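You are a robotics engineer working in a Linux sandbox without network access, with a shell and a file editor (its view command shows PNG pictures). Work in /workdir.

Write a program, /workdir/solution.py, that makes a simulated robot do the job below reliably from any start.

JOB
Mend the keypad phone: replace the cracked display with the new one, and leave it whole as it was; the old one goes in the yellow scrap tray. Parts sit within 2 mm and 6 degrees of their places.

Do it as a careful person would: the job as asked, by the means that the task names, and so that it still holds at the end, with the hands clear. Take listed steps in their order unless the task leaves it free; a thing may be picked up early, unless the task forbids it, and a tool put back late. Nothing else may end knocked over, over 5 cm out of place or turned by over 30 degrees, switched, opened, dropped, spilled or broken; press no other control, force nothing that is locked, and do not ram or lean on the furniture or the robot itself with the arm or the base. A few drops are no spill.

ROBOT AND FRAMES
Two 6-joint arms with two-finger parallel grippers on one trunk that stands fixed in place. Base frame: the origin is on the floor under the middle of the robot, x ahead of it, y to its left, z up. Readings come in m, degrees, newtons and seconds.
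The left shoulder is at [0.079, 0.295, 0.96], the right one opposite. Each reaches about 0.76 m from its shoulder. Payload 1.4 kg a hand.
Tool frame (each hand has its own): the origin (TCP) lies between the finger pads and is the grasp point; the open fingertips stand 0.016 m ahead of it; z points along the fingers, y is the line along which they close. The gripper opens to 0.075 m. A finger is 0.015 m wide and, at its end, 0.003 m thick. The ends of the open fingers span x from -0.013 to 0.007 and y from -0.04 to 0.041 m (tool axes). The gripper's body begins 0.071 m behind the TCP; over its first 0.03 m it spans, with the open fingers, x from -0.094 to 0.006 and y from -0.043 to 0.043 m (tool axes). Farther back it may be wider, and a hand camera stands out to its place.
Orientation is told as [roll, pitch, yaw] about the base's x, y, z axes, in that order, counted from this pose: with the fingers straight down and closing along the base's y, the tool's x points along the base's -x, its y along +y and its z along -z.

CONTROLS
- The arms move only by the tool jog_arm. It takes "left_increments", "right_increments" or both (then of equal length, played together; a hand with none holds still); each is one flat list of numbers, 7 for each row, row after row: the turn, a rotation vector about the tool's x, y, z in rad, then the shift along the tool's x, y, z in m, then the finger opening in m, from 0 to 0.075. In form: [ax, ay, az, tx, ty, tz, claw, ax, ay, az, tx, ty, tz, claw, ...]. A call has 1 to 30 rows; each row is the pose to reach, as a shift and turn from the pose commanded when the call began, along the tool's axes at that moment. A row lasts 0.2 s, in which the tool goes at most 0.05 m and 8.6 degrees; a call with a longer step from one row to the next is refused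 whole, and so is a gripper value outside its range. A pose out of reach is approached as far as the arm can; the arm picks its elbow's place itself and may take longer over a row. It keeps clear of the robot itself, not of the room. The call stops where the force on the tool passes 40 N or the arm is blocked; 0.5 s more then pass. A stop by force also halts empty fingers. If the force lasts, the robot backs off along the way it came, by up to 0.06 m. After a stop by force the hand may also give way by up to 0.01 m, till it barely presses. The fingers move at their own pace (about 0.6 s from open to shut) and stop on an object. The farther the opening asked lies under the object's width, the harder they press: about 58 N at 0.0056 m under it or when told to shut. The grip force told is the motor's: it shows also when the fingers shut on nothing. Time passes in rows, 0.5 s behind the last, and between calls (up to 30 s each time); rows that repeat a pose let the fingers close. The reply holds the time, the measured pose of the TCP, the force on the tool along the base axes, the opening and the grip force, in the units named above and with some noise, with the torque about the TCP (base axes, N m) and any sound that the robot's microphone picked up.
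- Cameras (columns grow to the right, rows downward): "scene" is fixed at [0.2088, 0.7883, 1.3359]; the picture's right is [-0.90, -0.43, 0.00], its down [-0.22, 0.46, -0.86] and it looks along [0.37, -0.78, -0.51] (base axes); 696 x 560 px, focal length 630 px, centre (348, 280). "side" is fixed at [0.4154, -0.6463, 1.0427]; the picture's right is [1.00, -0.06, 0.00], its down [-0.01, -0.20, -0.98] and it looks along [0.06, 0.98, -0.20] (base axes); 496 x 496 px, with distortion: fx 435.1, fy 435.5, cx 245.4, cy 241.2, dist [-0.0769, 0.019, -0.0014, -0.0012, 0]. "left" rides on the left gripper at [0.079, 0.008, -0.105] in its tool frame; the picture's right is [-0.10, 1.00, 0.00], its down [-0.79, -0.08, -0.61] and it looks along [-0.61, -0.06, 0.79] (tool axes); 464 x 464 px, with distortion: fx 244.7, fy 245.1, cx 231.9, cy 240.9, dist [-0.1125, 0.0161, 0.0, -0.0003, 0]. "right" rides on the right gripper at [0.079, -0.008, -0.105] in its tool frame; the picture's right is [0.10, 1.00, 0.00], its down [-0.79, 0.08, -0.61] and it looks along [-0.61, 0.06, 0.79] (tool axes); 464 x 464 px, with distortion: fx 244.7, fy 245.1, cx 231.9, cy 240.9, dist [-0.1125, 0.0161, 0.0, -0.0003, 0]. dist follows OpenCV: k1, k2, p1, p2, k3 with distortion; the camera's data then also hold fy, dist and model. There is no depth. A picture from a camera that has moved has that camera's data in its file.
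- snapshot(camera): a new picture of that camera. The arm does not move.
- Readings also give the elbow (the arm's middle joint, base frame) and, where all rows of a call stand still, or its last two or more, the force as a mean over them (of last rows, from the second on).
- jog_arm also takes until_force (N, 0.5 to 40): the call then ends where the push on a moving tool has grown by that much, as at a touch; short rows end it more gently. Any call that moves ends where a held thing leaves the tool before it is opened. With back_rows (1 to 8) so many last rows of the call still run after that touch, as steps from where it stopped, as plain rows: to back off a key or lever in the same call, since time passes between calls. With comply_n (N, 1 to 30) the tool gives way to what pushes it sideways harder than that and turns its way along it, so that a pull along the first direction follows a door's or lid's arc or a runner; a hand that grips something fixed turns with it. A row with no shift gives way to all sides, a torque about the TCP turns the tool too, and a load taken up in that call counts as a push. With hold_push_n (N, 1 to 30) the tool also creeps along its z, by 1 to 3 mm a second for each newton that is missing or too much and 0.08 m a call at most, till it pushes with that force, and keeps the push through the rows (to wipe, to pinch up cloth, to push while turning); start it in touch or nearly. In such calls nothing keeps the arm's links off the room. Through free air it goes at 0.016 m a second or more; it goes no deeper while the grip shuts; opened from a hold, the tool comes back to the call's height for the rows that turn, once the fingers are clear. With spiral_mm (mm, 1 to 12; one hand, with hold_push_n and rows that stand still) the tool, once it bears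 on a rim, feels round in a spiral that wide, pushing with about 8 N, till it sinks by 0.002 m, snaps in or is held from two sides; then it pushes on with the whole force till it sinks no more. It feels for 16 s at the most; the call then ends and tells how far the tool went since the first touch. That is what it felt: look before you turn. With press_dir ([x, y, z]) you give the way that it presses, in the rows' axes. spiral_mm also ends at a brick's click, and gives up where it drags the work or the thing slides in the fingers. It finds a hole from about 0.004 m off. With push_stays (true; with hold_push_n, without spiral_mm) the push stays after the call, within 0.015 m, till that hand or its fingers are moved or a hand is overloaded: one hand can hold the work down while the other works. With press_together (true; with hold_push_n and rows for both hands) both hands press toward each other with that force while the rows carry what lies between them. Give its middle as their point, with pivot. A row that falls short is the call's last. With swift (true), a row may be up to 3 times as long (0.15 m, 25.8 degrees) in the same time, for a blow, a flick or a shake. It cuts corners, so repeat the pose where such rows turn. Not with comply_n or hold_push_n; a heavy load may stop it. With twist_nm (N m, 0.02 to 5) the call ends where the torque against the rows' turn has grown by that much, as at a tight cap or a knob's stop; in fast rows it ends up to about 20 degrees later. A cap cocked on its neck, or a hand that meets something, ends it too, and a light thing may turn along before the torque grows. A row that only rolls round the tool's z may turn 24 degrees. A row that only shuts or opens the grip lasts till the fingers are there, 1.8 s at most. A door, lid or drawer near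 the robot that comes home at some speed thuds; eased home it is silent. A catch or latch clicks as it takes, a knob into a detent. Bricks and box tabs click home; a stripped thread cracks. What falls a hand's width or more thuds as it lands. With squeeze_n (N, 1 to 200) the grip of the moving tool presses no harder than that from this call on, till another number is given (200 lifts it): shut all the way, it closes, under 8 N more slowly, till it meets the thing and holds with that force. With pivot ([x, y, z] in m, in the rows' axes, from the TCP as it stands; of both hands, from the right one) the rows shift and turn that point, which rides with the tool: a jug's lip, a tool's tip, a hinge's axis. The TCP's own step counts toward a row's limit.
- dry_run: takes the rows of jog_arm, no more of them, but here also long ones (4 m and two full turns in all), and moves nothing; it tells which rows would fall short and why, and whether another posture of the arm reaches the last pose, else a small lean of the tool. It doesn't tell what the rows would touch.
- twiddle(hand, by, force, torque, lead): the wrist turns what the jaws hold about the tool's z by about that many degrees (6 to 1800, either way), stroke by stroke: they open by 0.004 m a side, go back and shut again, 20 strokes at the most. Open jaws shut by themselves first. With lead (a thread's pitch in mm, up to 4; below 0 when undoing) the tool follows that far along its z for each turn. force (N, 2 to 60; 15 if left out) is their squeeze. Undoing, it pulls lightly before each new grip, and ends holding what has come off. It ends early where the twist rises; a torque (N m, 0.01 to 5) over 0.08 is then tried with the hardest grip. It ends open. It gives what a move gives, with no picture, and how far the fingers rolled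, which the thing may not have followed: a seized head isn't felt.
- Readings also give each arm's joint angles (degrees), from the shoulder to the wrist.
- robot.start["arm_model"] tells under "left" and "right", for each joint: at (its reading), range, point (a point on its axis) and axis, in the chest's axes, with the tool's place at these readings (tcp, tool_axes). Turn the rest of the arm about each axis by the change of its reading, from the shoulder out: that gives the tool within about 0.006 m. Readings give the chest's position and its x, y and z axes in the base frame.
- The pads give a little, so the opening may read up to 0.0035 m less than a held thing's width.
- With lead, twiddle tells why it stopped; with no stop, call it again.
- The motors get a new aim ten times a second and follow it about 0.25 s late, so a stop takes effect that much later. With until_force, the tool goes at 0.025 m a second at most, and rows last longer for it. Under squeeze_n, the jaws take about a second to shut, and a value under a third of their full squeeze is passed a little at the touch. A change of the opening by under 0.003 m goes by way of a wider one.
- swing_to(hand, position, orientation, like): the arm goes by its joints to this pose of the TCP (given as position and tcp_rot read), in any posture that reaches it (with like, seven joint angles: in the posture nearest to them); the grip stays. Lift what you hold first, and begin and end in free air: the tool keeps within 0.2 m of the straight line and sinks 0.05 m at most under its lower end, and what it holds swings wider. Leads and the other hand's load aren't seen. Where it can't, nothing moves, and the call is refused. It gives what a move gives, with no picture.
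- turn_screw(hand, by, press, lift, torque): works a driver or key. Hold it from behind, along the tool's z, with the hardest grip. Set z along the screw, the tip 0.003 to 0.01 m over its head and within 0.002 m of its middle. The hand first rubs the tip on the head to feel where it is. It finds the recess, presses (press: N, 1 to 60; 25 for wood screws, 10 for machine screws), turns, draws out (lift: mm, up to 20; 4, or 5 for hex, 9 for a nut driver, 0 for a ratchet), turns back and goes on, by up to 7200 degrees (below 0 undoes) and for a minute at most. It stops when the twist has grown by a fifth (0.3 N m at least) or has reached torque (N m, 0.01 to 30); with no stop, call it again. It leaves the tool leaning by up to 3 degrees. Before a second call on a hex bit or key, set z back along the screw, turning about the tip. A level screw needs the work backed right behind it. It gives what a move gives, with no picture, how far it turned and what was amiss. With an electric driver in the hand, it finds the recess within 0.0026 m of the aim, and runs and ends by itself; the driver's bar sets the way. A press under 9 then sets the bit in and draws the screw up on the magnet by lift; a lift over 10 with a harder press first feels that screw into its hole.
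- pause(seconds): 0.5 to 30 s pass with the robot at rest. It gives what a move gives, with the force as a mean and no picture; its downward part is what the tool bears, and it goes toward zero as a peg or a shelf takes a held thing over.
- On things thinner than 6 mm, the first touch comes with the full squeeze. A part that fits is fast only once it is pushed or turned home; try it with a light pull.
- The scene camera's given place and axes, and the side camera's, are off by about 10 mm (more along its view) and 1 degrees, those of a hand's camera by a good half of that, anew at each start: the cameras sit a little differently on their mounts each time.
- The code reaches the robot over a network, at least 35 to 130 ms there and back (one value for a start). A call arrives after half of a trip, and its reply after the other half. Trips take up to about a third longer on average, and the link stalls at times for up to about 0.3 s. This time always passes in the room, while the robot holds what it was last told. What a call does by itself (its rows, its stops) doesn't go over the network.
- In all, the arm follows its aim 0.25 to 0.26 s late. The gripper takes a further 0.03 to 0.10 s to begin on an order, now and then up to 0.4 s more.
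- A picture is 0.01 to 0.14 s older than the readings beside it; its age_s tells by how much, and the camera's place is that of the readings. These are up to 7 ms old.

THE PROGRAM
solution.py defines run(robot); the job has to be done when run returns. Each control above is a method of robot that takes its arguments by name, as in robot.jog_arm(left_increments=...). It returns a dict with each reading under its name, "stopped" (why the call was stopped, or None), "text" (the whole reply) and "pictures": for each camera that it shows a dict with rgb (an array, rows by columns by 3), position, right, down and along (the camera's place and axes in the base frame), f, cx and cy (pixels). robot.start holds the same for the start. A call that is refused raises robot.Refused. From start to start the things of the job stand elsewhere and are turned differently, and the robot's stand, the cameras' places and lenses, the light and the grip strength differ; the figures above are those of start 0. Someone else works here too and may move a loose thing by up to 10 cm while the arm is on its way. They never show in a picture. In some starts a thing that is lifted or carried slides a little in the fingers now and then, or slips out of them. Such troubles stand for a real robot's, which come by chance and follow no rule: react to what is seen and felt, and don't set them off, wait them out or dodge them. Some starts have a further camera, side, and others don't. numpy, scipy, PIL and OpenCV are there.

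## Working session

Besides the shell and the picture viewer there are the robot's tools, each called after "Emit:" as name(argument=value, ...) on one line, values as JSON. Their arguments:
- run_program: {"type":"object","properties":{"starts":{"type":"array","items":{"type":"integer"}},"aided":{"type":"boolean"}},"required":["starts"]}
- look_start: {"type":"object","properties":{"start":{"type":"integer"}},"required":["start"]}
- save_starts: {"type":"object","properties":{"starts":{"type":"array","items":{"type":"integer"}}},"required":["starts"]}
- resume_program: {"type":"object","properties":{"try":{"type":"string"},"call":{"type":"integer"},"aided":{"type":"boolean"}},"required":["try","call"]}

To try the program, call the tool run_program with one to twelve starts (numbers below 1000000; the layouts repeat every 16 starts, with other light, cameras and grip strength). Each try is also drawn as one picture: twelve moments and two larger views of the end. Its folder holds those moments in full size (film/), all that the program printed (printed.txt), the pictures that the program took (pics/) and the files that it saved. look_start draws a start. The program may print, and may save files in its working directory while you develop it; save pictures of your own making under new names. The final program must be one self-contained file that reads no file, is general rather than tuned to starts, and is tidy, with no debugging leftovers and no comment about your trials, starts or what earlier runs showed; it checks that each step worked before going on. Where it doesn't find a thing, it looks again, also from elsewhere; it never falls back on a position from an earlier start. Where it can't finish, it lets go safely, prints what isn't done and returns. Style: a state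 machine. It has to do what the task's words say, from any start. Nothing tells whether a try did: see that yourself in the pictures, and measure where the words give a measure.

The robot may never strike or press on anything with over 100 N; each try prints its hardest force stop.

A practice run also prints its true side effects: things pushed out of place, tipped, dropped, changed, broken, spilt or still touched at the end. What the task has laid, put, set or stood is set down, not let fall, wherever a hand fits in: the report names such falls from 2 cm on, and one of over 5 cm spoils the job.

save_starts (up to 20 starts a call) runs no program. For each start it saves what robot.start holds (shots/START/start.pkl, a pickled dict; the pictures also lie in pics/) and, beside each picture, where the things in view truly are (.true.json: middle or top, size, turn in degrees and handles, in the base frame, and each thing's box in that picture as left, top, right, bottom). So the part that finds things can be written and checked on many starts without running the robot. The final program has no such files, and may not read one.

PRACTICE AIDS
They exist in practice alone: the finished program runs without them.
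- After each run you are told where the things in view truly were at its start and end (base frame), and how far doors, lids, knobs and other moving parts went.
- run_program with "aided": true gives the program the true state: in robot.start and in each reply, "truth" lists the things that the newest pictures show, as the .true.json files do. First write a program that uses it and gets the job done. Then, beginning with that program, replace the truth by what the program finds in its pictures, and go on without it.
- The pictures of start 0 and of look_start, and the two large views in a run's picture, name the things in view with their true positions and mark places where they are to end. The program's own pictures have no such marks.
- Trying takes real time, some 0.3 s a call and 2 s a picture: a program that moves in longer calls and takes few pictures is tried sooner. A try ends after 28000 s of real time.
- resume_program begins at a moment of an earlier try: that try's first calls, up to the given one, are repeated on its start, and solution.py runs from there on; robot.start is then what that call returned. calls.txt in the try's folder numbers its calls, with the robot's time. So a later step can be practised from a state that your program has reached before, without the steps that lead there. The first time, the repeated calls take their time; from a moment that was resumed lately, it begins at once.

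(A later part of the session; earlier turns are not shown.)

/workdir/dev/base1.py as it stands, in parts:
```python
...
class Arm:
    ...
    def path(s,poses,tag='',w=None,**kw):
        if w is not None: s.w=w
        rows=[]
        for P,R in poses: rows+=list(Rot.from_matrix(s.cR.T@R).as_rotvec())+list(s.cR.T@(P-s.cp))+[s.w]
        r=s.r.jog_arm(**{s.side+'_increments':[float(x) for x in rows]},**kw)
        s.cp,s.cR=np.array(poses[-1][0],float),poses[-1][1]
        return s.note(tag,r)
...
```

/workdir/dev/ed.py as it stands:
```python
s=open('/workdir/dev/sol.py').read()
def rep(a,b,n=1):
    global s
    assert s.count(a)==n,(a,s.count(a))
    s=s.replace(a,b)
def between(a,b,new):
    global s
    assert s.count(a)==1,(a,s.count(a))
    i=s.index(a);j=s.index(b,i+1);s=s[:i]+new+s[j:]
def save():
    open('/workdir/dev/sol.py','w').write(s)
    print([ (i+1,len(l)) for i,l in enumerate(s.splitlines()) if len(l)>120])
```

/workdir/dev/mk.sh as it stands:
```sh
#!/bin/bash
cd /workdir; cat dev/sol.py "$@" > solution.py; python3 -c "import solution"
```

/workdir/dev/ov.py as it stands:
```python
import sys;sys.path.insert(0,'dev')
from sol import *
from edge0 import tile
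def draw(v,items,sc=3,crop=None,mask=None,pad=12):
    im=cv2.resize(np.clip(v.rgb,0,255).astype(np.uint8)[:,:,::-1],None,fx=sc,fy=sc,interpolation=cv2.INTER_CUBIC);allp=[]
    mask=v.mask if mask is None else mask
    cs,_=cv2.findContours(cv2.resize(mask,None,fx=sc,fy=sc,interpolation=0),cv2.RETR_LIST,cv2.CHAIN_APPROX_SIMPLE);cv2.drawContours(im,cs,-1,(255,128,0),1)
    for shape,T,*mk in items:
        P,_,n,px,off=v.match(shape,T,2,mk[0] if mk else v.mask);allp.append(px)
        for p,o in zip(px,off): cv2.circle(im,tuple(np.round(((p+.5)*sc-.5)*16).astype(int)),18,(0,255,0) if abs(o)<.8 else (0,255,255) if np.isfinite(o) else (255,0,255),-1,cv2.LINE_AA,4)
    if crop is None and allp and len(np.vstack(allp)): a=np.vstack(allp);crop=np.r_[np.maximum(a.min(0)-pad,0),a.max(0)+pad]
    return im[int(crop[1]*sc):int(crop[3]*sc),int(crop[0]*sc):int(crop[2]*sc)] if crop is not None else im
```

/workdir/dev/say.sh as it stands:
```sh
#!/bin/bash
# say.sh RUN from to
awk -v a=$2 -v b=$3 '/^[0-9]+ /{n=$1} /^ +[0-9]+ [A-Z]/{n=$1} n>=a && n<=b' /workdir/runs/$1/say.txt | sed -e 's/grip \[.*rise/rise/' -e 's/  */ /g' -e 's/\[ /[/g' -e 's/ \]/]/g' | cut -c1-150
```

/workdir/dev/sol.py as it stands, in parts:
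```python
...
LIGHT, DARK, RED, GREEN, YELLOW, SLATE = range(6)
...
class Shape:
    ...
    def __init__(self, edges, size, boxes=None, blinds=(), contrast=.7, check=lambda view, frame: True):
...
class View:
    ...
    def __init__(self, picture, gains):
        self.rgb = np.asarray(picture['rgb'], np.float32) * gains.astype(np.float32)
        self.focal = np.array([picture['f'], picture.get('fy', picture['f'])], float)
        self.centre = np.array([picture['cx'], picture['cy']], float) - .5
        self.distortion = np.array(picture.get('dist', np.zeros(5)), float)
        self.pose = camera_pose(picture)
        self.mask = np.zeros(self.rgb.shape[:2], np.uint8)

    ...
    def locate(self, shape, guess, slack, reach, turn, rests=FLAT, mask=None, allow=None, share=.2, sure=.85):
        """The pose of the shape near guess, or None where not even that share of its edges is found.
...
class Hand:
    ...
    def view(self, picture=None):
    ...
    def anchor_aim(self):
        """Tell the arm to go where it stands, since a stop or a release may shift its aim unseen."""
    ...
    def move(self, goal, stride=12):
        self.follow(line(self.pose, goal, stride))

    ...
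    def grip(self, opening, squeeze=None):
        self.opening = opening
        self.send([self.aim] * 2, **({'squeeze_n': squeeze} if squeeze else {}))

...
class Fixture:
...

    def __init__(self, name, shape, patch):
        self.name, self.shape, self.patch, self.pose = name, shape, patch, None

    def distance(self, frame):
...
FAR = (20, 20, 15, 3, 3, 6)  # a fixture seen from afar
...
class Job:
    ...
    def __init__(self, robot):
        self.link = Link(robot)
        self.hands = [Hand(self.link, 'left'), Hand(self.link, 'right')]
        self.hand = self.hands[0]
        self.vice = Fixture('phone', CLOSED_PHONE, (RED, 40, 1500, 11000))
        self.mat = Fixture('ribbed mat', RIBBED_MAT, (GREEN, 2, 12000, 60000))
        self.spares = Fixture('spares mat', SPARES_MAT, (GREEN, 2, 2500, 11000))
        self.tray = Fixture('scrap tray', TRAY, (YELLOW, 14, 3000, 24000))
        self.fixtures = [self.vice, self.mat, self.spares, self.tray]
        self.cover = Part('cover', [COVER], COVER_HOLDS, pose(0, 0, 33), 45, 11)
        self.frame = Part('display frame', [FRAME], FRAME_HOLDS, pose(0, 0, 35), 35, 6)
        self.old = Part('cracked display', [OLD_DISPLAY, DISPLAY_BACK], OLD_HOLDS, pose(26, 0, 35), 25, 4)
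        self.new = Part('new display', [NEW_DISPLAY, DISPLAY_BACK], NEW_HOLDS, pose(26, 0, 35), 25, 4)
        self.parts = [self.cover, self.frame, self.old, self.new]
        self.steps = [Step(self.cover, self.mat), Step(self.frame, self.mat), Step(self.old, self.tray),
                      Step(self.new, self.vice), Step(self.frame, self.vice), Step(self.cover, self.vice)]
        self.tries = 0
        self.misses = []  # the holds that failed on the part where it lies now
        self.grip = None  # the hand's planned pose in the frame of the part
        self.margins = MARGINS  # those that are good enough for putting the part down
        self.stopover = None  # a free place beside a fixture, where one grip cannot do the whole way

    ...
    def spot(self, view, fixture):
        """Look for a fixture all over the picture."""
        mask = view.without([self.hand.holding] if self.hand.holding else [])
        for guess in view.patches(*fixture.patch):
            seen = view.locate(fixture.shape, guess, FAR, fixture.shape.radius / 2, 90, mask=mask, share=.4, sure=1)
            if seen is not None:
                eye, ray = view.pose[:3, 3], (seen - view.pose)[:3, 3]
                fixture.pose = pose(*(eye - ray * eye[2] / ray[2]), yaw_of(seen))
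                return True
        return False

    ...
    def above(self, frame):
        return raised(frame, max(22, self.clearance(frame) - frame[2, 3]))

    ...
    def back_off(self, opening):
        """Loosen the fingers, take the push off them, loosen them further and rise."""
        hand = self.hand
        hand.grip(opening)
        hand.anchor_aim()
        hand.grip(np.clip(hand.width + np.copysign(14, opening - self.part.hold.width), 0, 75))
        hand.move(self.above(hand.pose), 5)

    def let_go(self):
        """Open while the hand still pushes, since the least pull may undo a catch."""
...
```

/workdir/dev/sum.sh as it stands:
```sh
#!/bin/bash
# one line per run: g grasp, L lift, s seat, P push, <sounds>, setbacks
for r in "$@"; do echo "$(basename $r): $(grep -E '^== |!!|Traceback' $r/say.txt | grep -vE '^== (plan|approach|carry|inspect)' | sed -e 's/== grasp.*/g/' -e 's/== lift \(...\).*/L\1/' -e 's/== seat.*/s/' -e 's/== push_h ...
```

```bash
cd /workdir && python3 - <<'E'
import sys; sys.path.insert(0,'dev')
from ed import *
rep('''    def __init__(self, name, shape, patch):
        self.name, self.shape, self.patch, self.pose = name, shape, patch, None
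''','''    def __init__(self, name, shape, patch, share=.4):
        self.name, self.shape, self.patch, self.pose = name, shape, patch, None
        self.share = share  # so many of its edges tell how it is turned
''')
rep("(YELLOW, 14, 3000, 24000))","(YELLOW, 14, 3000, 24000), share=.65)")
rep('''            seen = view.locate(fixture.shape, guess, FAR, fixture.shape.radius / 2, 90, mask=mask, share=.4, sure=1)
''','''            seen = view.locate(fixture.shape, guess, FAR, fixture.shape.radius / 2, 90,
                               mask=mask, share=fixture.share, sure=1)
''')
rep('''        hand = self.hand
        hand.grip(opening)
        hand.anchor_aim()
''','''        hand = self.hand
        overhead = self.above(hand.pose)
        hand.grip(opening)
        hand.anchor_aim()
''')
rep('''0, 75))
        hand.move(self.above(hand.pose), 5)
''','''0, 75))
        hand.move(overhead, 5)
''')
save()
E
dev/mk.sh dev/trace.py
```

```text
[]
```

Emit:
run_program(starts=[96,97,98,99,100,101,102,103,104,105,106,107])

```text
start 96: the program ran to its end; ended at 475 s after 325 calls; force stops 0; side effects: none; picture: runs/037_start96/film.png
truly, at the start (base frame, m): rubber keypad middle [0.518, 0.2, 0.78], turned -90.0 degrees; new display middle [0.448, -0.021, 0.756], turned -63.0 degrees; steel display frame middle [0.54, 0.2, 0.777], turned -90.0 degrees; red front cover middle [0.54, 0.2, 0.777], turned -90.0 degrees; cracked display middle [0.566, 0.2, 0.777], turned -90.0 degrees; yellow scrap tray top [0.586, -0.029, 0.744], turned -81.0 degrees; green spares mat middle [0.448, -0.021, 0.747], turned -63.0 degrees; green ribbed mat middle [0.548, 0.462, 0.749], turned -89.0 degrees; yellow scrap tray middle [0.586, -0.029,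 0.754], turned -81.0 degrees
truly, at the end (base frame, m): rubber keypad middle [0.518, 0.2, 0.78], turned -90.0 degrees; new display middle [0.566, 0.2, 0.777], turned -90.0 degrees; steel display frame middle [0.54, 0.2, 0.777], turned -90.0 degrees; red front cover middle [0.54, 0.2, 0.777], turned -90.0 degrees; cracked display middle [0.578, -0.026, 0.746], turned -119.0 degrees; yellow scrap tray top [0.587, -0.029, 0.744], turned -81.0 degrees; green ribbed mat middle [0.548, 0.462, 0.749], turned -89.0 degrees; green spares mat middle [0.448, -0.021, 0.747], turned -63.0 degrees

start 97: the program ran to its end; ended at 276 s after 185 calls; force stops 0; side effects: none; picture: runs/037_start97/film.png
truly, at the start (base frame, m): rubber keypad middle [0.468, 0.2, 0.78], turned -90.0 degrees; new display middle [0.38, 0.077, 0.756], turned -109.0 degrees; steel display frame middle [0.49, 0.2, 0.777], turned -90.0 degrees; red front cover middle [0.49, 0.2, 0.777], turned -90.0 degrees; cracked display middle [0.516, 0.2, 0.777], turned -90.0 degrees; yellow scrap tray top [0.542, 0.03, 0.744], turned -105.0 degrees; green spares mat middle [0.38, 0.077, 0.747], turned -109.0 degrees; green ribbed mat middle [0.435, 0.454, 0.749], turned -104.0 degrees; yellow scrap tray middle [0.542, 0.03, 0.754], turned -105.0 degrees
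truly, at the end (base frame, m): rubber keypad middle [0.468, 0.2, 0.78], turned -89.0 degrees; new display middle [0.516, 0.2, 0.777], turned -90.0 degrees; steel display frame middle [0.49, 0.2, 0.777], turned -90.0 degrees; red front cover middle [0.49, 0.2, 0.777], turned -90.0 degrees; cracked display middle [0.531, 0.037, 0.746], turned -121.0 degrees; yellow scrap tray top [0.541, 0.03, 0.744], turned -105.0 degrees; green ribbed mat middle [0.435, 0.454, 0.749], turned -104.0 degrees; green spares mat middle [0.38, 0.077, 0.747], turned -109.0 degrees

start 98: the program ran to its end; ended at 246 s after 160 calls; force stops 0; side effects: none; picture: runs/037_start98/film.png
truly, at the start (base frame, m): rubber keypad middle [0.368, 0.1, 0.78], turned -90.0 degrees; new display middle [0.263, -0.047, 0.756], turned -112.0 degrees; steel display frame middle [0.39, 0.1, 0.777], turned -90.0 degrees; red front cover middle [0.39, 0.1, 0.777], turned -90.0 degrees; cracked display middle [0.416, 0.1, 0.777], turned -90.0 degrees; yellow scrap tray top [0.44, -0.085, 0.744], turned -89.0 degrees; green spares mat middle [0.263, -0.047, 0.747], turned -112.0 degrees; yellow scrap tray middle [0.44, -0.085, 0.754], turned -89.0 degrees; green ribbed mat middle [0.352, 0.355, 0.749], turned -115.0 degrees; keypad phone leaflet middle [0.682, 0.116, 0.873], turned -87.0 degrees
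truly, at the end (base frame, m): rubber keypad middle [0.368, 0.1, 0.78], turned -90.0 degrees; new display middle [0.416, 0.1, 0.777], turned -90.0 degrees; steel display frame middle [0.39, 0.1, 0.777], turned -90.0 degrees; red front cover middle [0.39, 0.1, 0.777], turned -90.0 degrees; cracked display middle [0.431, -0.078, 0.746], turned -140.0 degrees; yellow scrap tray top [0.439, -0.085, 0.744], turned -89.0 degrees; green ribbed mat middle [0.352, 0.355, 0.749], turned -115.0 degrees; green spares mat middle [0.263, -0.047, 0.747], turned -112.0 degrees; yellow scrap tray middle [0.439, -0.085, 0.754], turned -89.0 degrees

start 99: the program ran to its end; ended at 306 s after 196 calls; force stops 0; side effects: none; picture: runs/037_start99/film.png
truly, at the start (base frame, m): rubber keypad middle [0.418, 0.2, 0.78], turned -90.0 degrees; new display middle [0.35, -0.022, 0.756], turned -69.0 degrees; steel display frame middle [0.44, 0.2, 0.777], turned -90.0 degrees; red front cover middle [0.44, 0.2, 0.777], turned -90.0 degrees; cracked display middle [0.466, 0.2, 0.777], turned -90.0 degrees; yellow scrap tray top [0.492, -0.028, 0.744], turned -109.0 degrees; green spares mat middle [0.35, -0.022, 0.747], turned -69.0 degrees; green ribbed mat middle [0.383, 0.407, 0.749], turned -78.0 degrees; yellow scrap tray middle [0.492, -0.028, 0.754], turned -109.0 degrees
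truly, at the end (base frame, m): rubber keypad middle [0.418, 0.2, 0.78], turned -90.0 degrees; new display middle [0.466, 0.2, 0.777], turned -89.0 degrees; steel display frame middle [0.44, 0.2, 0.777], turned -90.0 degrees; red front cover middle [0.44, 0.2, 0.777], turned -90.0 degrees; cracked display middle [0.484, -0.019, 0.746], turned -130.0 degrees; yellow scrap tray top [0.492, -0.028, 0.744], turned -109.0 degrees; green ribbed mat middle [0.383, 0.407, 0.749], turned -78.0 degrees; green spares mat middle [0.35, -0.022, 0.747], turned -69.0 degrees; yellow scrap tray middle [0.492, -0.028, 0.754], turned -109.0 degrees

start 100: the program ran to its end; ended at 391 s after 253 calls; force stops 0; side effects: none; picture: runs/037_start100/film.png
truly, at the start (base frame, m): rubber keypad middle [0.468, 0.05, 0.78], turned -90.0 degrees; new display middle [0.405, -0.108, 0.756], turned -91.0 degrees; steel display frame middle [0.49, 0.05, 0.777], turned -90.0 degrees; red front cover middle [0.49, 0.05, 0.777], turned -90.0 degrees; cracked display middle [0.516, 0.05, 0.777], turned -90.0 degrees; yellow scrap tray top [0.525, -0.113, 0.744], turned -90.0 degrees; green spares mat middle [0.405, -0.108, 0.747], turned -91.0 degrees; yellow scrap tray middle [0.525, -0.113, 0.754], turned -90.0 degrees; green ribbed mat middle [0.434, 0.28, 0.749], turned -115.0 degrees
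truly, at the end (base frame, m): rubber keypad middle [0.468, 0.05, 0.78], turned -90.0 degrees; new display middle [0.516, 0.05, 0.777], turned -90.0 degrees; steel display frame middle [0.49, 0.05, 0.777], turned -90.0 degrees; red front cover middle [0.49, 0.05, 0.777], turned -90.0 degrees; cracked display middle [0.517, -0.104, 0.746], turned -135.0 degrees; yellow scrap tray top [0.524, -0.111, 0.744], turned -90.0 degrees; green ribbed mat middle [0.434, 0.28, 0.749], turned -115.0 degrees; green spares mat middle [0.405, -0.108, 0.747], turned -91.0 degrees; yellow scrap tray middle [0.524, -0.111, 0.754], turned -90.0 degrees

start 101: the program ran to its end; ended at 163 s after 83 calls; force stops 0; side effects: none; picture: runs/037_start101/film.png
truly, at the start (base frame, m): rubber keypad middle [0.468, 0.1, 0.78], turned -90.0 degrees; new display middle [0.391, -0.059, 0.756], turned -81.0 degrees; steel display frame middle [0.49, 0.1, 0.777], turned -90.0 degrees; red front cover middle [0.49, 0.1, 0.777], turned -90.0 degrees; cracked display middle [0.516, 0.1, 0.777], turned -90.0 degrees; yellow scrap tray top [0.594, -0.131, 0.744], turned -72.0 degrees; green spares mat middle [0.391, -0.059, 0.747], turned -81.0 degrees; yellow scrap tray middle [0.594, -0.131, 0.754], turned -72.0 degrees; green ribbed mat middle [0.548, 0.363, 0.749], turned -104.0 degrees
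truly, at the end (base frame, m): rubber keypad middle [0.525, 0.372, 0.759], turned -104.0 degrees; new display middle [0.39, -0.06, 0.756], turned -80.0 degrees; steel display frame middle [0.546, 0.367, 0.756], turned -104.0 degrees; red front cover middle [0.569, 0.439, 0.755], turned -104.0 degrees; cracked display middle [0.422, -0.027, 0.746], turned -90.0 degrees; yellow scrap tray top [0.594, -0.131, 0.744], turned -72.0 degrees; green ribbed mat middle [0.548, 0.363, 0.749], turned -104.0 degrees; green spares mat middle [0.391, -0.059, 0.747], turned -81.0 degrees; yellow scrap tray middle [0.594, -0.131, 0.754], turned -72.0 degrees
Not done: the cracked display is not put in its place on the scrap tray.
Not done: the new display is not put in its place on the phone.
Not done: the display frame is not put in its place on the phone.
Not done: the cover is not put in its place on the phone.

start 102: the program ran to its end; ended at 275 s after 181 calls; force stops 0; side effects: none; picture: runs/037_start102/film.png
truly, at the start (base frame, m): rubber keypad middle [0.418, 0.2, 0.78], turned -90.0 degrees; new display middle [0.379, 0.06, 0.756], turned -56.0 degrees; steel display frame middle [0.44, 0.2, 0.777], turned -90.0 degrees; red front cover middle [0.44, 0.2, 0.777], turned -90.0 degrees; cracked display middle [0.466, 0.2, 0.777], turned -90.0 degrees; yellow scrap tray top [0.522, 0.074, 0.744], turned -92.0 degrees; green spares mat middle [0.379, 0.06, 0.747], turned -56.0 degrees; yellow scrap tray middle [0.522, 0.074, 0.754], turned -92.0 degrees; green ribbed mat middle [0.408, 0.418, 0.749], turned -67.0 degrees
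truly, at the end (base frame, m): rubber keypad middle [0.418, 0.2, 0.78], turned -90.0 degrees; new display middle [0.466, 0.2, 0.777], turned -90.0 degrees; steel display frame middle [0.44, 0.2, 0.777], turned -90.0 degrees; red front cover middle [0.44, 0.2, 0.777], turned -90.0 degrees; cracked display middle [0.513, 0.081, 0.746], turned -116.0 degrees; yellow scrap tray top [0.522, 0.074, 0.744], turned -92.0 degrees; green ribbed mat middle [0.408, 0.418, 0.749], turned -67.0 degrees; green spares mat middle [0.379, 0.06, 0.747], turned -56.0 degrees; yellow scrap tray middle [0.522, 0.074, 0.754], turned -92.0 degrees

start 103: the program ran to its end; ended at 259 s after 168 calls; force stops 0; side effects: none; picture: runs/037_start103/film.png
truly, at the start (base frame, m): rubber keypad middle [0.418, 0.15, 0.78], turned -90.0 degrees; new display middle [0.377, -0.047, 0.756], turned -90.0 degrees; steel display frame middle [0.44, 0.15, 0.777], turned -90.0 degrees; red front cover middle [0.44, 0.15, 0.777], turned -90.0 degrees; cracked display middle [0.466, 0.15, 0.777], turned -90.0 degrees; yellow scrap tray top [0.521, -0.023, 0.744], turned -80.0 degrees; green spares mat middle [0.377, -0.047, 0.747], turned -90.0 degrees; green ribbed mat middle [0.375, 0.364, 0.749], turned -77.0 degrees; yellow scrap tray middle [0.521, -0.023, 0.754], turned -80.0 degrees
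truly, at the end (base frame, m): rubber keypad middle [0.418, 0.15, 0.78], turned -90.0 degrees; new display middle [0.466, 0.15, 0.777], turned -91.0 degrees; steel display frame middle [0.44, 0.15, 0.777], turned -90.0 degrees; red front cover middle [0.44, 0.15, 0.777], turned -90.0 degrees; cracked display middle [0.514, -0.02, 0.746], turned -124.0 degrees; yellow scrap tray top [0.521, -0.023, 0.744], turned -80.0 degrees; green ribbed mat middle [0.375, 0.364, 0.749], turned -77.0 degrees; green spares mat middle [0.377, -0.047, 0.747], turned -90.0 degrees; yellow scrap tray middle [0.521, -0.023, 0.754], turned -80.0 degrees

start 104: the program ran to its end; ended at 291 s after 179 calls; force stops 0; side effects: none; picture: runs/037_start104/film.png
truly, at the start (base frame, m): rubber keypad middle [0.368, 0.2, 0.78], turned -90.0 degrees; new display middle [0.319, 0.058, 0.756], turned -64.0 degrees; red front cover middle [0.39, 0.2, 0.777], turned -90.0 degrees; cracked display middle [0.416, 0.2, 0.777], turned -90.0 degrees; yellow scrap tray top [0.497, -0.021, 0.744], turned -97.0 degrees; green spares mat middle [0.319, 0.058, 0.747], turned -64.0 degrees; yellow scrap tray middle [0.497, -0.021, 0.754], turned -97.0 degrees; green ribbed mat middle [0.453, 0.46, 0.749], turned -104.0 degrees; keypad phone leaflet middle [0.695, 0.285, 0.873], turned -92.0 degrees
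truly, at the end (base frame, m): rubber keypad middle [0.368, 0.2, 0.78], turned -90.0 degrees; new display middle [0.416, 0.2, 0.777], turned -90.0 degrees; steel display frame middle [0.39, 0.2, 0.777], turned -90.0 degrees; red front cover middle [0.39, 0.2, 0.777], turned -90.0 degrees; cracked display middle [0.488, -0.014, 0.746], turned -128.0 degrees; yellow scrap tray top [0.497, -0.021, 0.744], turned -97.0 degrees; green ribbed mat middle [0.453, 0.46, 0.749], turned -104.0 degrees; green spares mat middle [0.319, 0.058, 0.747], turned -64.0 degrees; yellow scrap tray middle [0.497, -0.021, 0.754], turned -97.0 degrees; keypad phone leaflet middle [0.695, 0.285, 0.873], turned -92.0 degrees

start 105: the program ran to its end; ended at 365 s after 216 calls; force stops 0; side effects: none; picture: runs/037_start105/film.png
truly, at the start (base frame, m): rubber keypad middle [0.468, 0.15, 0.78], turned -90.0 degrees; new display middle [0.36, 0.006, 0.756], turned -118.0 degrees; red front cover middle [0.49, 0.15, 0.777], turned -90.0 degrees; cracked display middle [0.516, 0.15, 0.777], turned -90.0 degrees; yellow scrap tray top [0.574, -0.079, 0.744], turned -105.0 degrees; green spares mat middle [0.36, 0.006, 0.747], turned -118.0 degrees; green ribbed mat middle [0.429, 0.339, 0.749], turned -75.0 degrees; yellow scrap tray middle [0.574, -0.079, 0.754], turned -105.0 degrees
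truly, at the end (base frame, m): rubber keypad middle [0.468, 0.15, 0.78], turned -90.0 degrees; new display middle [0.516, 0.15, 0.777], turned -90.0 degrees; steel display frame middle [0.49, 0.15, 0.777], turned -90.0 degrees; red front cover middle [0.49, 0.15, 0.777], turned -90.0 degrees; cracked display middle [0.566, -0.084, 0.746], turned -66.0 degrees; yellow scrap tray top [0.574, -0.079, 0.744], turned -105.0 degrees; green ribbed mat middle [0.429, 0.339, 0.749], turned -75.0 degrees; green spares mat middle [0.36, 0.006, 0.747], turned -118.0 degrees; yellow scrap tray middle [0.574, -0.079, 0.754], turned -105.0 degrees

start 106: the program ran to its end; ended at 281 s after 179 calls; force stops 0; side effects: none; picture: runs/037_start106/film.png
truly, at the start (base frame, m): rubber keypad middle [0.468, 0.15, 0.78], turned -90.0 degrees; new display middle [0.366, -0.017, 0.756], turned -95.0 degrees; steel display frame middle [0.49, 0.15, 0.777], turned -90.0 degrees; red front cover middle [0.49, 0.15, 0.777], turned -90.0 degrees; cracked display middle [0.516, 0.15, 0.777], turned -90.0 degrees; yellow scrap tray top [0.548, -0.028, 0.744], turned -89.0 degrees; green spares mat middle [0.366, -0.017, 0.747], turned -95.0 degrees; yellow scrap tray middle [0.548, -0.028, 0.754], turned -89.0 degrees; green ribbed mat middle [0.467, 0.365, 0.749], turned -114.0 degrees
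truly, at the end (base frame, m): rubber keypad middle [0.468, 0.15, 0.78], turned -90.0 degrees; new display middle [0.516, 0.15, 0.777], turned -90.0 degrees; steel display frame middle [0.49, 0.15, 0.777], turned -90.0 degrees; red front cover middle [0.49, 0.15, 0.777], turned -90.0 degrees; cracked display middle [0.539, -0.022, 0.746], turned -127.0 degrees; yellow scrap tray top [0.547, -0.027, 0.744], turned -89.0 degrees; green ribbed mat middle [0.467, 0.365, 0.749], turned -114.0 degrees; green spares mat middle [0.366, -0.017, 0.747], turned -95.0 degrees

start 107: the program ran to its end; ended at 269 s after 172 calls; force stops 0; side effects: none; picture: runs/037_start107/film.png
truly, at the start (base frame, m): rubber keypad middle [0.468, 0.15, 0.78], turned -90.0 degrees; new display middle [0.404, -0.021, 0.756], turned -83.0 degrees; steel display frame middle [0.49, 0.15, 0.777], turned -90.0 degrees; red front cover middle [0.49, 0.15, 0.777], turned -90.0 degrees; cracked display middle [0.516, 0.15, 0.777], turned -90.0 degrees; yellow scrap tray top [0.551, -0.005, 0.744], turned -77.0 degrees; green ribbed mat middle [0.475, 0.38, 0.749], turned -115.0 degrees; green spares mat middle [0.404, -0.021, 0.747], turned -83.0 degrees; yellow scrap tray middle [0.551, -0.005, 0.754], turned -77.0 degrees
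truly, at the end (base frame, m): rubber keypad middle [0.468, 0.15, 0.78], turned -90.0 degrees; new display middle [0.516, 0.15, 0.777], turned -90.0 degrees; steel display frame middle [0.49, 0.15, 0.777], turned -90.0 degrees; red front cover middle [0.49, 0.15, 0.777], turned -90.0 degrees; cracked display middle [0.543, 0.0, 0.746], turned -122.0 degrees; yellow scrap tray top [0.55, -0.005, 0.744], turned -77.0 degrees; green ribbed mat middle [0.475, 0.38, 0.749], turned -115.0 degrees; green spares mat middle [0.404, -0.021, 0.747], turned -83.0 degrees
```

```bash
cd /workdir; dev/sum.sh runs/037* 2>&1 | cut -c1-330; cat runs/037*/printed.txt | sort | uniq -c | head
```

```text
037_start100:  g g Lcov <pop> d | g <pop> g g <snap> Ldis <pop> d | g Lcra <pop> d | g Lnew s <snap> P <pop> g <snap> Lnew <pop> s P <snap> | g Ldis s P <snap> | g Lcov s P <snap> | END 
037_start101:  g Lcov <pop> d | g Ldis <pop> d | g Lcra <pop> d {the place for the cracked display is out of reach.} END {Not done: the cracked display is not put in its place on the scrap tray.} {Not done: the new display is not put in its place on the phone.} {Not done: the display frame is not put in its place on the phone.} 
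037_start102:  g <pop> Lcov d | g Ldis <pop> d | g Lcra <pop> d | g Lnew s P <snap> | g Ldis s P <snap> <pop> g Ldis s P <snap> | g Lcov s P <snap> | END 
037_start103:  g Lcov <pop> d | g Ldis <pop> d | g <pop> Lcra d | g g Lnew s P <snap> | g Ldis s P <snap> | g Lcov s P <snap> | END 
037_start104:  g Lcov <pop> d | g <pop> Ldis d | g Lcra <pop> d | g Lnew s P <snap> | g Ldis {LOST} SEARCH {FOUND  ribbed [-2, 3, 11, 0, 0, 1]} g Ldis s P <snap> | g Lcov s P <snap> | END 
037_start105:  g g Lcov <pop> d | g Ldis <pop> d | g <pop> Lcra d g Lcra d | g Lnew s P <snap> | g Ldis s P {the display frame catches on its way down.} s P <snap> | g Lcov s P <snap> | END 
037_start106:  g g Lcov <pop> d | g Ldis <pop> d | g Lcra <pop> d | g Lnew s <snap> P | g Ldis s P <snap> | g Lcov s P <snap> | END 
037_start107:  g Lcov <pop> d | g Ldis <pop> d | g <pop> Lcra d | g Lnew s P <snap>    !! 105 jog_arm ["left hand out of reach, approached as far as the arm can: row 1 (row 1: the arm can't take that pose from this posture; short by 0.0 m and 3.0 degrees)"] None | g Ldis s P {the display frame catches on its way down.} s P <snap
037_start96:  g SEARCH {FOUND  phone [0, 0, 34, 0, 1, 0]} g SEARCH {FOUND  phone [0, 0, 34, 0, 1, 0]} g SEARCH {FOUND  phone [0, 0, 33, 0, 0, 0]} g SEARCH {FOUND  phone [0, 0, 34, 0, 1, 0]} g g SEARCH {FOUND  phone [0, 0, 34, 0, 1, 0]} {ALT} g <pop> g {ALT} g {ALT} g g Lcov d | g Ldis <pop> d | g <pop> Lcra d | g g Lnew s P <sna
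037_start97:  g Lcov <pop> d | g Ldis <pop> d | g <pop> Lcra d | g Lnew s {the new display does not line up with its seat.} s P <snap> | g Ldis s P <snap> | g Lcov s P <snap> | END 
037_start98:  g Lcov <pop> d | g Ldis <pop> d | g Lcra <pop> d | g Lnew s P <snap> | g Ldis s P <snap> | g Lcov s P <snap> | END 
037_start99:  g Lcov <pop> d | g Ldis <pop> d | g <pop> g <snap> Lcra <pop> d | g Lnew s P <snap> <pop> g <snap> Lnew <pop> s P <snap> | g Ldis s P <snap> | g Lcov s P <snap> | END 
      1 Not done: the cover is not put in its place on the phone.
      1 Not done: the cracked display is not put in its place on the scrap tray.
      1 Not done: the display frame is not put in its place on the phone.
      1 Not done: the new display is not put in its place on the phone.
```

```bash
cd /workdir && dev/say.sh 037_start101 0 4 | grep -E "reach"| cut -c1-130; dev/say.sh 037_start101 54 90 | grep -v -E "swing|VICE.*OK|grasp\." | cut -c1-160
```

```text
 0 fingers reach 24 OK 89/92 x8 d [5.3 4.8 -13.6 -0.3 0. 0.3] 5.0
 0 fingers reach 24 OK 91/92 x8 d [-3.8 0.4 4.2 -0.2 -0. 0.3] 6.6
 4 CLOSED_PHONE reach 50.566787519082126 OK 213/251 x4 d [6.6 -0.7 1.6 -1.4 -0.7 -3.4] 1.1
 4 RIBBED_MAT reach 72.40338389882064 FAIL 75/85 x4 d [49.5 -47.4 -4.9 -0.7 -0.6 -17.1] 1.0
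 4 RIBBED_MAT reach 72.40338389882064 FAIL 91/117 x4 d [-25.3 -9. 12.8 1.6 -1.9 -16.2] 0.8
 4 RIBBED_MAT reach 72.40338389882064 OK 176/248 x4 d [-15.7 -25.3 14.1 1.3 -0.6 -13.3] 0.8
 4 SPARES_MAT reach 29.449108645254444 OK 43/50 x4 d [13.8 12.9 0.3 -0.8 0.5 72.4] 0.3
 4 TRAY reach 36.19478553604096 FAIL 21/32 x4 d [20.3 41. -2.1 0.4 -0. -62.4] 0.3
 4 TRAY reach 36.19478553604096 OK 99/99 x4 d [-17.6 1.2 7. -0.5 -1.6 14.7] 0.4
55 l back_off.grip t 99.8 [565. 364.3 13.6 -0.1 -12.7 -17.5] lag [-0.1 0.3 -0.] F [0.5, 0.7, 0.2] w 67.5 el 62
56 l back_off.move t 101.8 [562.7 364.4 43.4 -0.5 -12. -17.3] err [-2.3 -1. -4.6] lag [-4.2 -0.5 -11.3] F [-0.6, -0.2, -1.5] w 67.5 el 59
== inspect display frame
 57 RIBBED_MAT reach 35 OK 71/83 x7 d [0.5 -0.1 0.4 -0. -0.1 -0.] 0.5
 57 FRAME reach 20 OK 182/182 x1 d [-1. -0.6 -0.3 0. 0.3 0.2] 0.0
 hand in part [15.5 -0.8 32. -0.1 -12.2 -0.2] rise -5.6 lean [0.1 2.2 0.]
== advance display frame
== plan cracked display
 hold 0 [0.0, 2.0] left [0. 0. 3.1 0. -12. 0.] stop ('phone', array([-40., -150., 0., 0., 0., 0.]))
== approach cracked display
59 l approach.travel t 124.7 [514.7 98.1 71.3 0.1 -11.9 -3.6] err [-1.5 -0.6 0.3] lag [0.1 -0.1 3.8] F [-6.7, 3.2, -0.5] w 42.0 el 61
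 60 OLD_DISPLAY reach 25 OK 118/118 x1 d [-0.6 -0. 1.1 0. -0.1 0.] 0.2
 hand in part [-0.7 -0.4 41.7 -0.2 -12.8 0.1] rise -0.4 lean [0.1 1.2 0.]
== grasp cracked display
 62 OLD_DISPLAY reach 6 OK 118/118 x1 d [-1.2 0.1 1.6 -0. 0.3 0.] 0.1
 hand in part [-1. -0.4 14.7 0.1 -12.3 0.] rise -0.6 lean [0.1 1.1 0.]
 64 OLD_DISPLAY reach 6 OK 117/118 x1 d [-1. 0.1 1.4 -0. 0. 0.1] 0.0
 hand in part [0.4 -0.7 6.1 0.2 -12.4 -0.] rise -0.8 lean [0.2 1.1 0.]
 67 OLD_DISPLAY reach 6 OK 78/78 x1 d [-0.5 0. 1. -0. -0.1 0.1] 0.1
 hand in part [1. 0.1 3.3 0.5 -12.5 -0.1] rise -0.7 lean [0.3 1. 0.]
== lift cracked display
 !! 68 jog_arm ['heard: pop'] None
68 l lift.move t 137.0 [514.6 100. 57.1 0.8 -11.7 -3.8] err [-2.7 0.9 -5.1] lag [-4.2 1.7 -11.6] F [-0.1, 0.2, -2.0] w 32.9 el 60
== carry cracked display
69 l carry.travel t 139.2 [440.9 -47. 48.9 0.5 -12.3 -3.8] err [-1.3 -0.4 0.9] lag [0.7 -0.6 4.5] F [-5.8, 5.3, 0.4] w 32.9 el 50
 70 OLD_DISPLAY reach 15 OK 54/78 x4 d [-0.3 0. 1. -0.1 -1.2 -0.1] 0.8
 held [1.3 0.1 2.3 0.6 -11.3 -0.1]
== set_down cracked display
== Setback: the place for the cracked display is out of reach.
== recover cracked display
71 l still_holds.grip t 141.1 [440.8 -47.4 48. 0.5 -12.7 -3.8] lag [0.6 -1. 4.6] F [-4.0, 4.7, 0.3] w 32.9 el 50
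== carry cracked display
== finish cracked display
72 l touch_down.press t 145.1 [433.6 -41.4 35.2 1.8 -10.9 -3.9] lag [1.6 -2.2 6.5] F [-2.0, 2.7, 1.0] w 32.9 el 51
73 l touch_down.press t 146.5 [428.4 -36.2 23.1 2.9 -9.5 -3.9] lag [2.7 -2.4 6.2] F [1.0, 0.1, 0.5] w 32.9 el 51
74 l touch_down.press t 147.8 [423.5 -31.6 11.4 3.7 -8.4 -4.] lag [2.4 -2.3 6.1] F [0.9, -0.1, 1.8] w 32.9 el 52
75 l touch_down.press t 149.2 [421.2 -29.6 6.6 4.2 -7.9 -4.1] lag [4.5 -4.4 12.3] F [-3.7, 2.9, 3.3] w 32.9 el 53
76 l touch_down.press t 150.1 [420.8 -30. 6.3 4.2 -7.9 -4.1] lag [6.2 -6.6 16.6] F [-6.3, 6.3, 5.5] w 32.9 el 53
77 l relax.press t 151.9 [420.9 -29.9 7.8 4.2 -7.8 -4.1] lag [-0.5 0.7 -0.2] F [-1.8, 2.9, -0.4] w 32.9 el 52
78 l back_off.grip t 153.1 [421.9 -30.7 7.4 4. -8. -4.] lag [0.5 -0.2 -0.6] F [2.5, -2.9, -0.1] w 38.9 el 52
80 l back_off.grip t 154.9 [422.1 -30.3 7.3 4. -8. -4.] lag [0.2 0.4 -0.1] F [0.3, 0.0, 0.0] w 52.5 el 52
81 l back_off.move t 157.4 [418.9 -27.7 42.7 4.6 -7.2 -4.1] err [-2.2 2. -5.3] lag [-3.1 3.5 -11.8] F [0.4, -0.3, -1.0] w 52.5 el 49
82 l withdraw.move t 158.4 [417.7 -27. 61.5 4.8 -6.9 -4.1] err [-1.2 0.7 -1.5] lag [-2.3 1.7 -7.9] F [-1.3, 1.6, -1.0] w 52.5 el 46
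83 l withdraw.travel t 163.3 [269.2 369.1 200.2 0.2 -0.1 -0.2] err [-0.8 -0.9 0.2] lag [-0.9 -1. -3.4] F [-3.3, -0.6, -3.2] w 52.5 el 112
== Not done: the cracked display is not put in its place on the scrap tray.
== Not done: the new display is not put in its place on the phone.
== Not done: the display frame is not put in its place on the phone.
== Not done: the cover is not put in its place on the phone.
```

```bash
cd /workdir && dev/say.sh 037_start96 0 32 | grep -v -E "swing|withdraw|search\." | cut -c1-140; python3 dev/fv.py 037_start96 7:COVER 9:COVER 11:COVER
```

```text
 0 fingers reach 24 OK 89/92 x8 d [0.6 0. 3. -0.2 0. -0.2] 6.8
 0 fingers reach 24 OK 90/92 x8 d [3. 3.7 2.8 0.9 0.4 -0.] 4.6
== survey cover
 4 CLOSED_PHONE reach 50.566787519082126 OK 143/168 x4 d [7. -7.8 -7.3 -0.1 -1.1 -3.6] 0.4
 4 RIBBED_MAT reach 72.40338389882064 OK 151/174 x4 d [19.8 -0.8 -4.7 0.7 0.6 -2.4] 0.6
 4 SPARES_MAT reach 29.449108645254444 OK 88/88 x4 d [2.7 -5.9 -1.3 0.4 0.5 22.8] 0.7
 4 TRAY reach 36.19478553604096 OK 79/79 x4 d [0.8 -5.1 -9.7 1.1 0.8 5.] 0.7
== plan cover
 hold 0 [0.0, np.float64(7.2)] left [0. 0. 6.9 0. -24. 0.] stop None
== approach cover
6 l approach.travel t 16.2 [530.8 186.6 70.9 0. -24. -3.4] err [-0.4 0.1 -0.1] lag [-2.5 1.7 2.5] F [-2.0, 1.3, 0.1] w 66.2 el 87
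 7 VICE reach 35 OK 74/104 x22 d [9.1 14.5 -0.8 1.1 0.2 -0.3] 5.9
 7 COVER reach 25 OK 140/142 x1 d [0.3 -0.2 -0.1 0.5 -0.3 0.4] 0.1
 hand in part [-9.8 -13.3 38.6 -1.2 -24.2 1.] rise 1.0 lean [-1. -0.4 0.]
== grasp cover
8 l grasp.creep t 22.1 [540.6 198.5 51.8 -0.3 -24. -3.8] err [-0.8 -0.7 -0.1] lag [-3. -0.1 2.6] F [-0.3, -0.8, 0.5] w 66.2 el 86
 9 VICE reach 8 OK 112/126 x1 d [-0.5 2.3 0.7 0.2 -0.1 0.3] 0.0
 9 COVER reach 6 OK 137/142 x1 d [0.2 -0. -0.3 0.6 -0.3 0.4] 0.0
 hand in part [-0.4 -3.2 18. -0.4 -24. -0.1] rise 0.4 lean [-1.2 -0.3 0.]
10 l grasp.creep t 24.3 [541.1 200.9 42.7 -0.3 -24. -3.5] err [0.1 -0.4 1.2] lag [2.4 -0.9 7.5] F [0.6, -0.5, 0.7] w 66.2 el 86
 11 VICE reach 8 OK 112/125 x1 d [-0.4 0.1 -0.1 -0.1 -0.1 0.1] 0.1
 11 COVER reach 6 FAIL 131/142 uneven x4 d [0.3 -0.2 -0.4 0.6 -0.2 0.3] 0.3
== search cover
12 l travel.move t 25.7 [536.9 201.6 59.3 0.1 -23.1 -3.7] err [-4. 0.5 -3.7] lag [-5.9 1.2 -10.] F [-0.1, 1.4, -0.9] w 66.2 el 85
 15 VICE reach 35 OK 125/138 x1 d [0.5 -2.3 -1.2 -0.7 -0.8 0.2] 0.2
 15 COVER reach 120 OK 140/142 x8 d [-0.8 -1.5 33.6 0.2 1.2 0.] 4.2
== FOUND phone [0, 0, 34, 0, 1, 0]
== plan cover
 hold 0 [1.1, np.float64(6.2)] left [0. 0. 6.9 0. -24. 0.] stop None
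== approach cover
17 l approach.travel t 32.9 [539.4 200. 69.3 0.6 -22.3 -3.9] err [-0.4 -0.1 -1.7] lag [-1.5 0.7 -5.3] F [5.9, -0.8, -0.8] w 66.2 el 84
 18 VICE reach 35 OK 122/135 x4 d [-0.1 -0.1 1.6 0.7 1. -0.6] 0.5
 18 COVER reach 25 OK 140/142 x1 d [0.2 0.2 -0.5 0.6 -1.7 0.6] 0.0
 hand in part [-1.9 0.9 34.4 -1.1 -22.9 0.2] rise 0.4 lean [-1.1 -0.4 0.]
== grasp cover
19 l grasp.creep t 36.1 [540. 199.7 51.9 0.8 -24.1 -3.8] err [-0.8 0.6 -0.2] lag [1.5 0.2 6.1] F [-1.2, 0.2, 0.5] w 66.2 el 86
 20 VICE reach 8 OK 117/135 x1 d [-0.4 0.7 -0.8 0. -0. 0.2] 0.2
 20 COVER reach 6 OK 139/142 x1 d [0.1 -0.1 -0.2 -0.1 0.2 -0.1] 0.1
 hand in part [-0.9 0.3 19.5 0. -23.8 -0.1] rise 1.2 lean [-1.2 -0.4 0.]
21 l grasp.creep t 38.6 [540.3 200.3 42.6 0.7 -24.4 -3.6] err [-0.2 0.5 1.3] lag [2.2 -0. 7.5] F [0.4, -0.5, 0.9] w 66.2 el 87
 22 VICE reach 8 OK 112/128 x1 d [-0.1 0.4 0.7 0.2 -0. 0.2] 0.0
 22 COVER reach 6 FAIL 128/142 uneven x4 d [0.3 0.1 -0.3 -0.2 -0.1 -0.2] 0.1
== search cover
23 l travel.move t 39.8 [536.2 201.4 58. 0.7 -23.4 -3.6] err [-4. 1. -5.] lag [-5.8 1.7 -11.3] F [0.7, -0.3, -1.7] w 66.2 el 86
 26 VICE reach 35 OK 123/138 x1 d [0.9 -1.5 -1.6 -0.9 -0.5 0.3] 0.1
 26 COVER reach 120 OK 140/142 x8 d [-0.3 -0.3 34.1 0.1 0.9 -0.3] 1.5
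== FOUND phone [0, 0, 34, 0, 1, 0]
== plan cover
 hold 0 [2.2, np.float64(5.8)] left [0. 0. 6.9 0. -24. 0.] stop None
== approach cover
28 l approach.travel t 46.8 [539.9 199.6 69.8 0.4 -23. -3.9] err [-0.3 -0.3 -1.3] lag [-1.7 -1.3 -4.9] F [6.0, -1.8, -1.0] w 66.0 el 84
 29 VICE reach 35 OK 120/136 x1 d [-0.2 0.7 2.5 0.9 0.4 -0.2] 0.1
 29 COVER reach 25 OK 140/142 x1 d [0.6 0.1 -1.4 0.4 -1.2 0.3] 0.1
 hand in part [-0.9 0.7 35. -1.2 -23.2 0.2] rise -0.2 lean [-1.4 -0.3 0.]
== grasp cover
30 l grasp.creep t 49.9 [541.2 199.6 53.3 0.5 -24.5 -3.5] err [0.4 0.2 1.6] lag [2.6 -0.3 7.8] F [1.1, -0.3, 1.7] w 66.0 el 86
 31 VICE reach 8 OK 115/135 x1 d [-0.3 0. -1.2 0.3 0.2 0.1] 0.1
 31 COVER reach 6 OK 140/142 x1 d [-0. 0. -0.1 -0.3 0.1 -0.] 0.1
 hand in part [0.5 0.1 21.6 -0.2 -24.4 0.1] rise 1.0 lean [-1.7 -0.5 0.]
32 l grasp.creep t 52.5 [541. 199.7 42.1 0.1 -24.6 -3.4] err [0.3 0.4 1.] lag [2.7 -0.2 7.3] F [0.7, 0.1, 0.7] w 66.0 el 87
```

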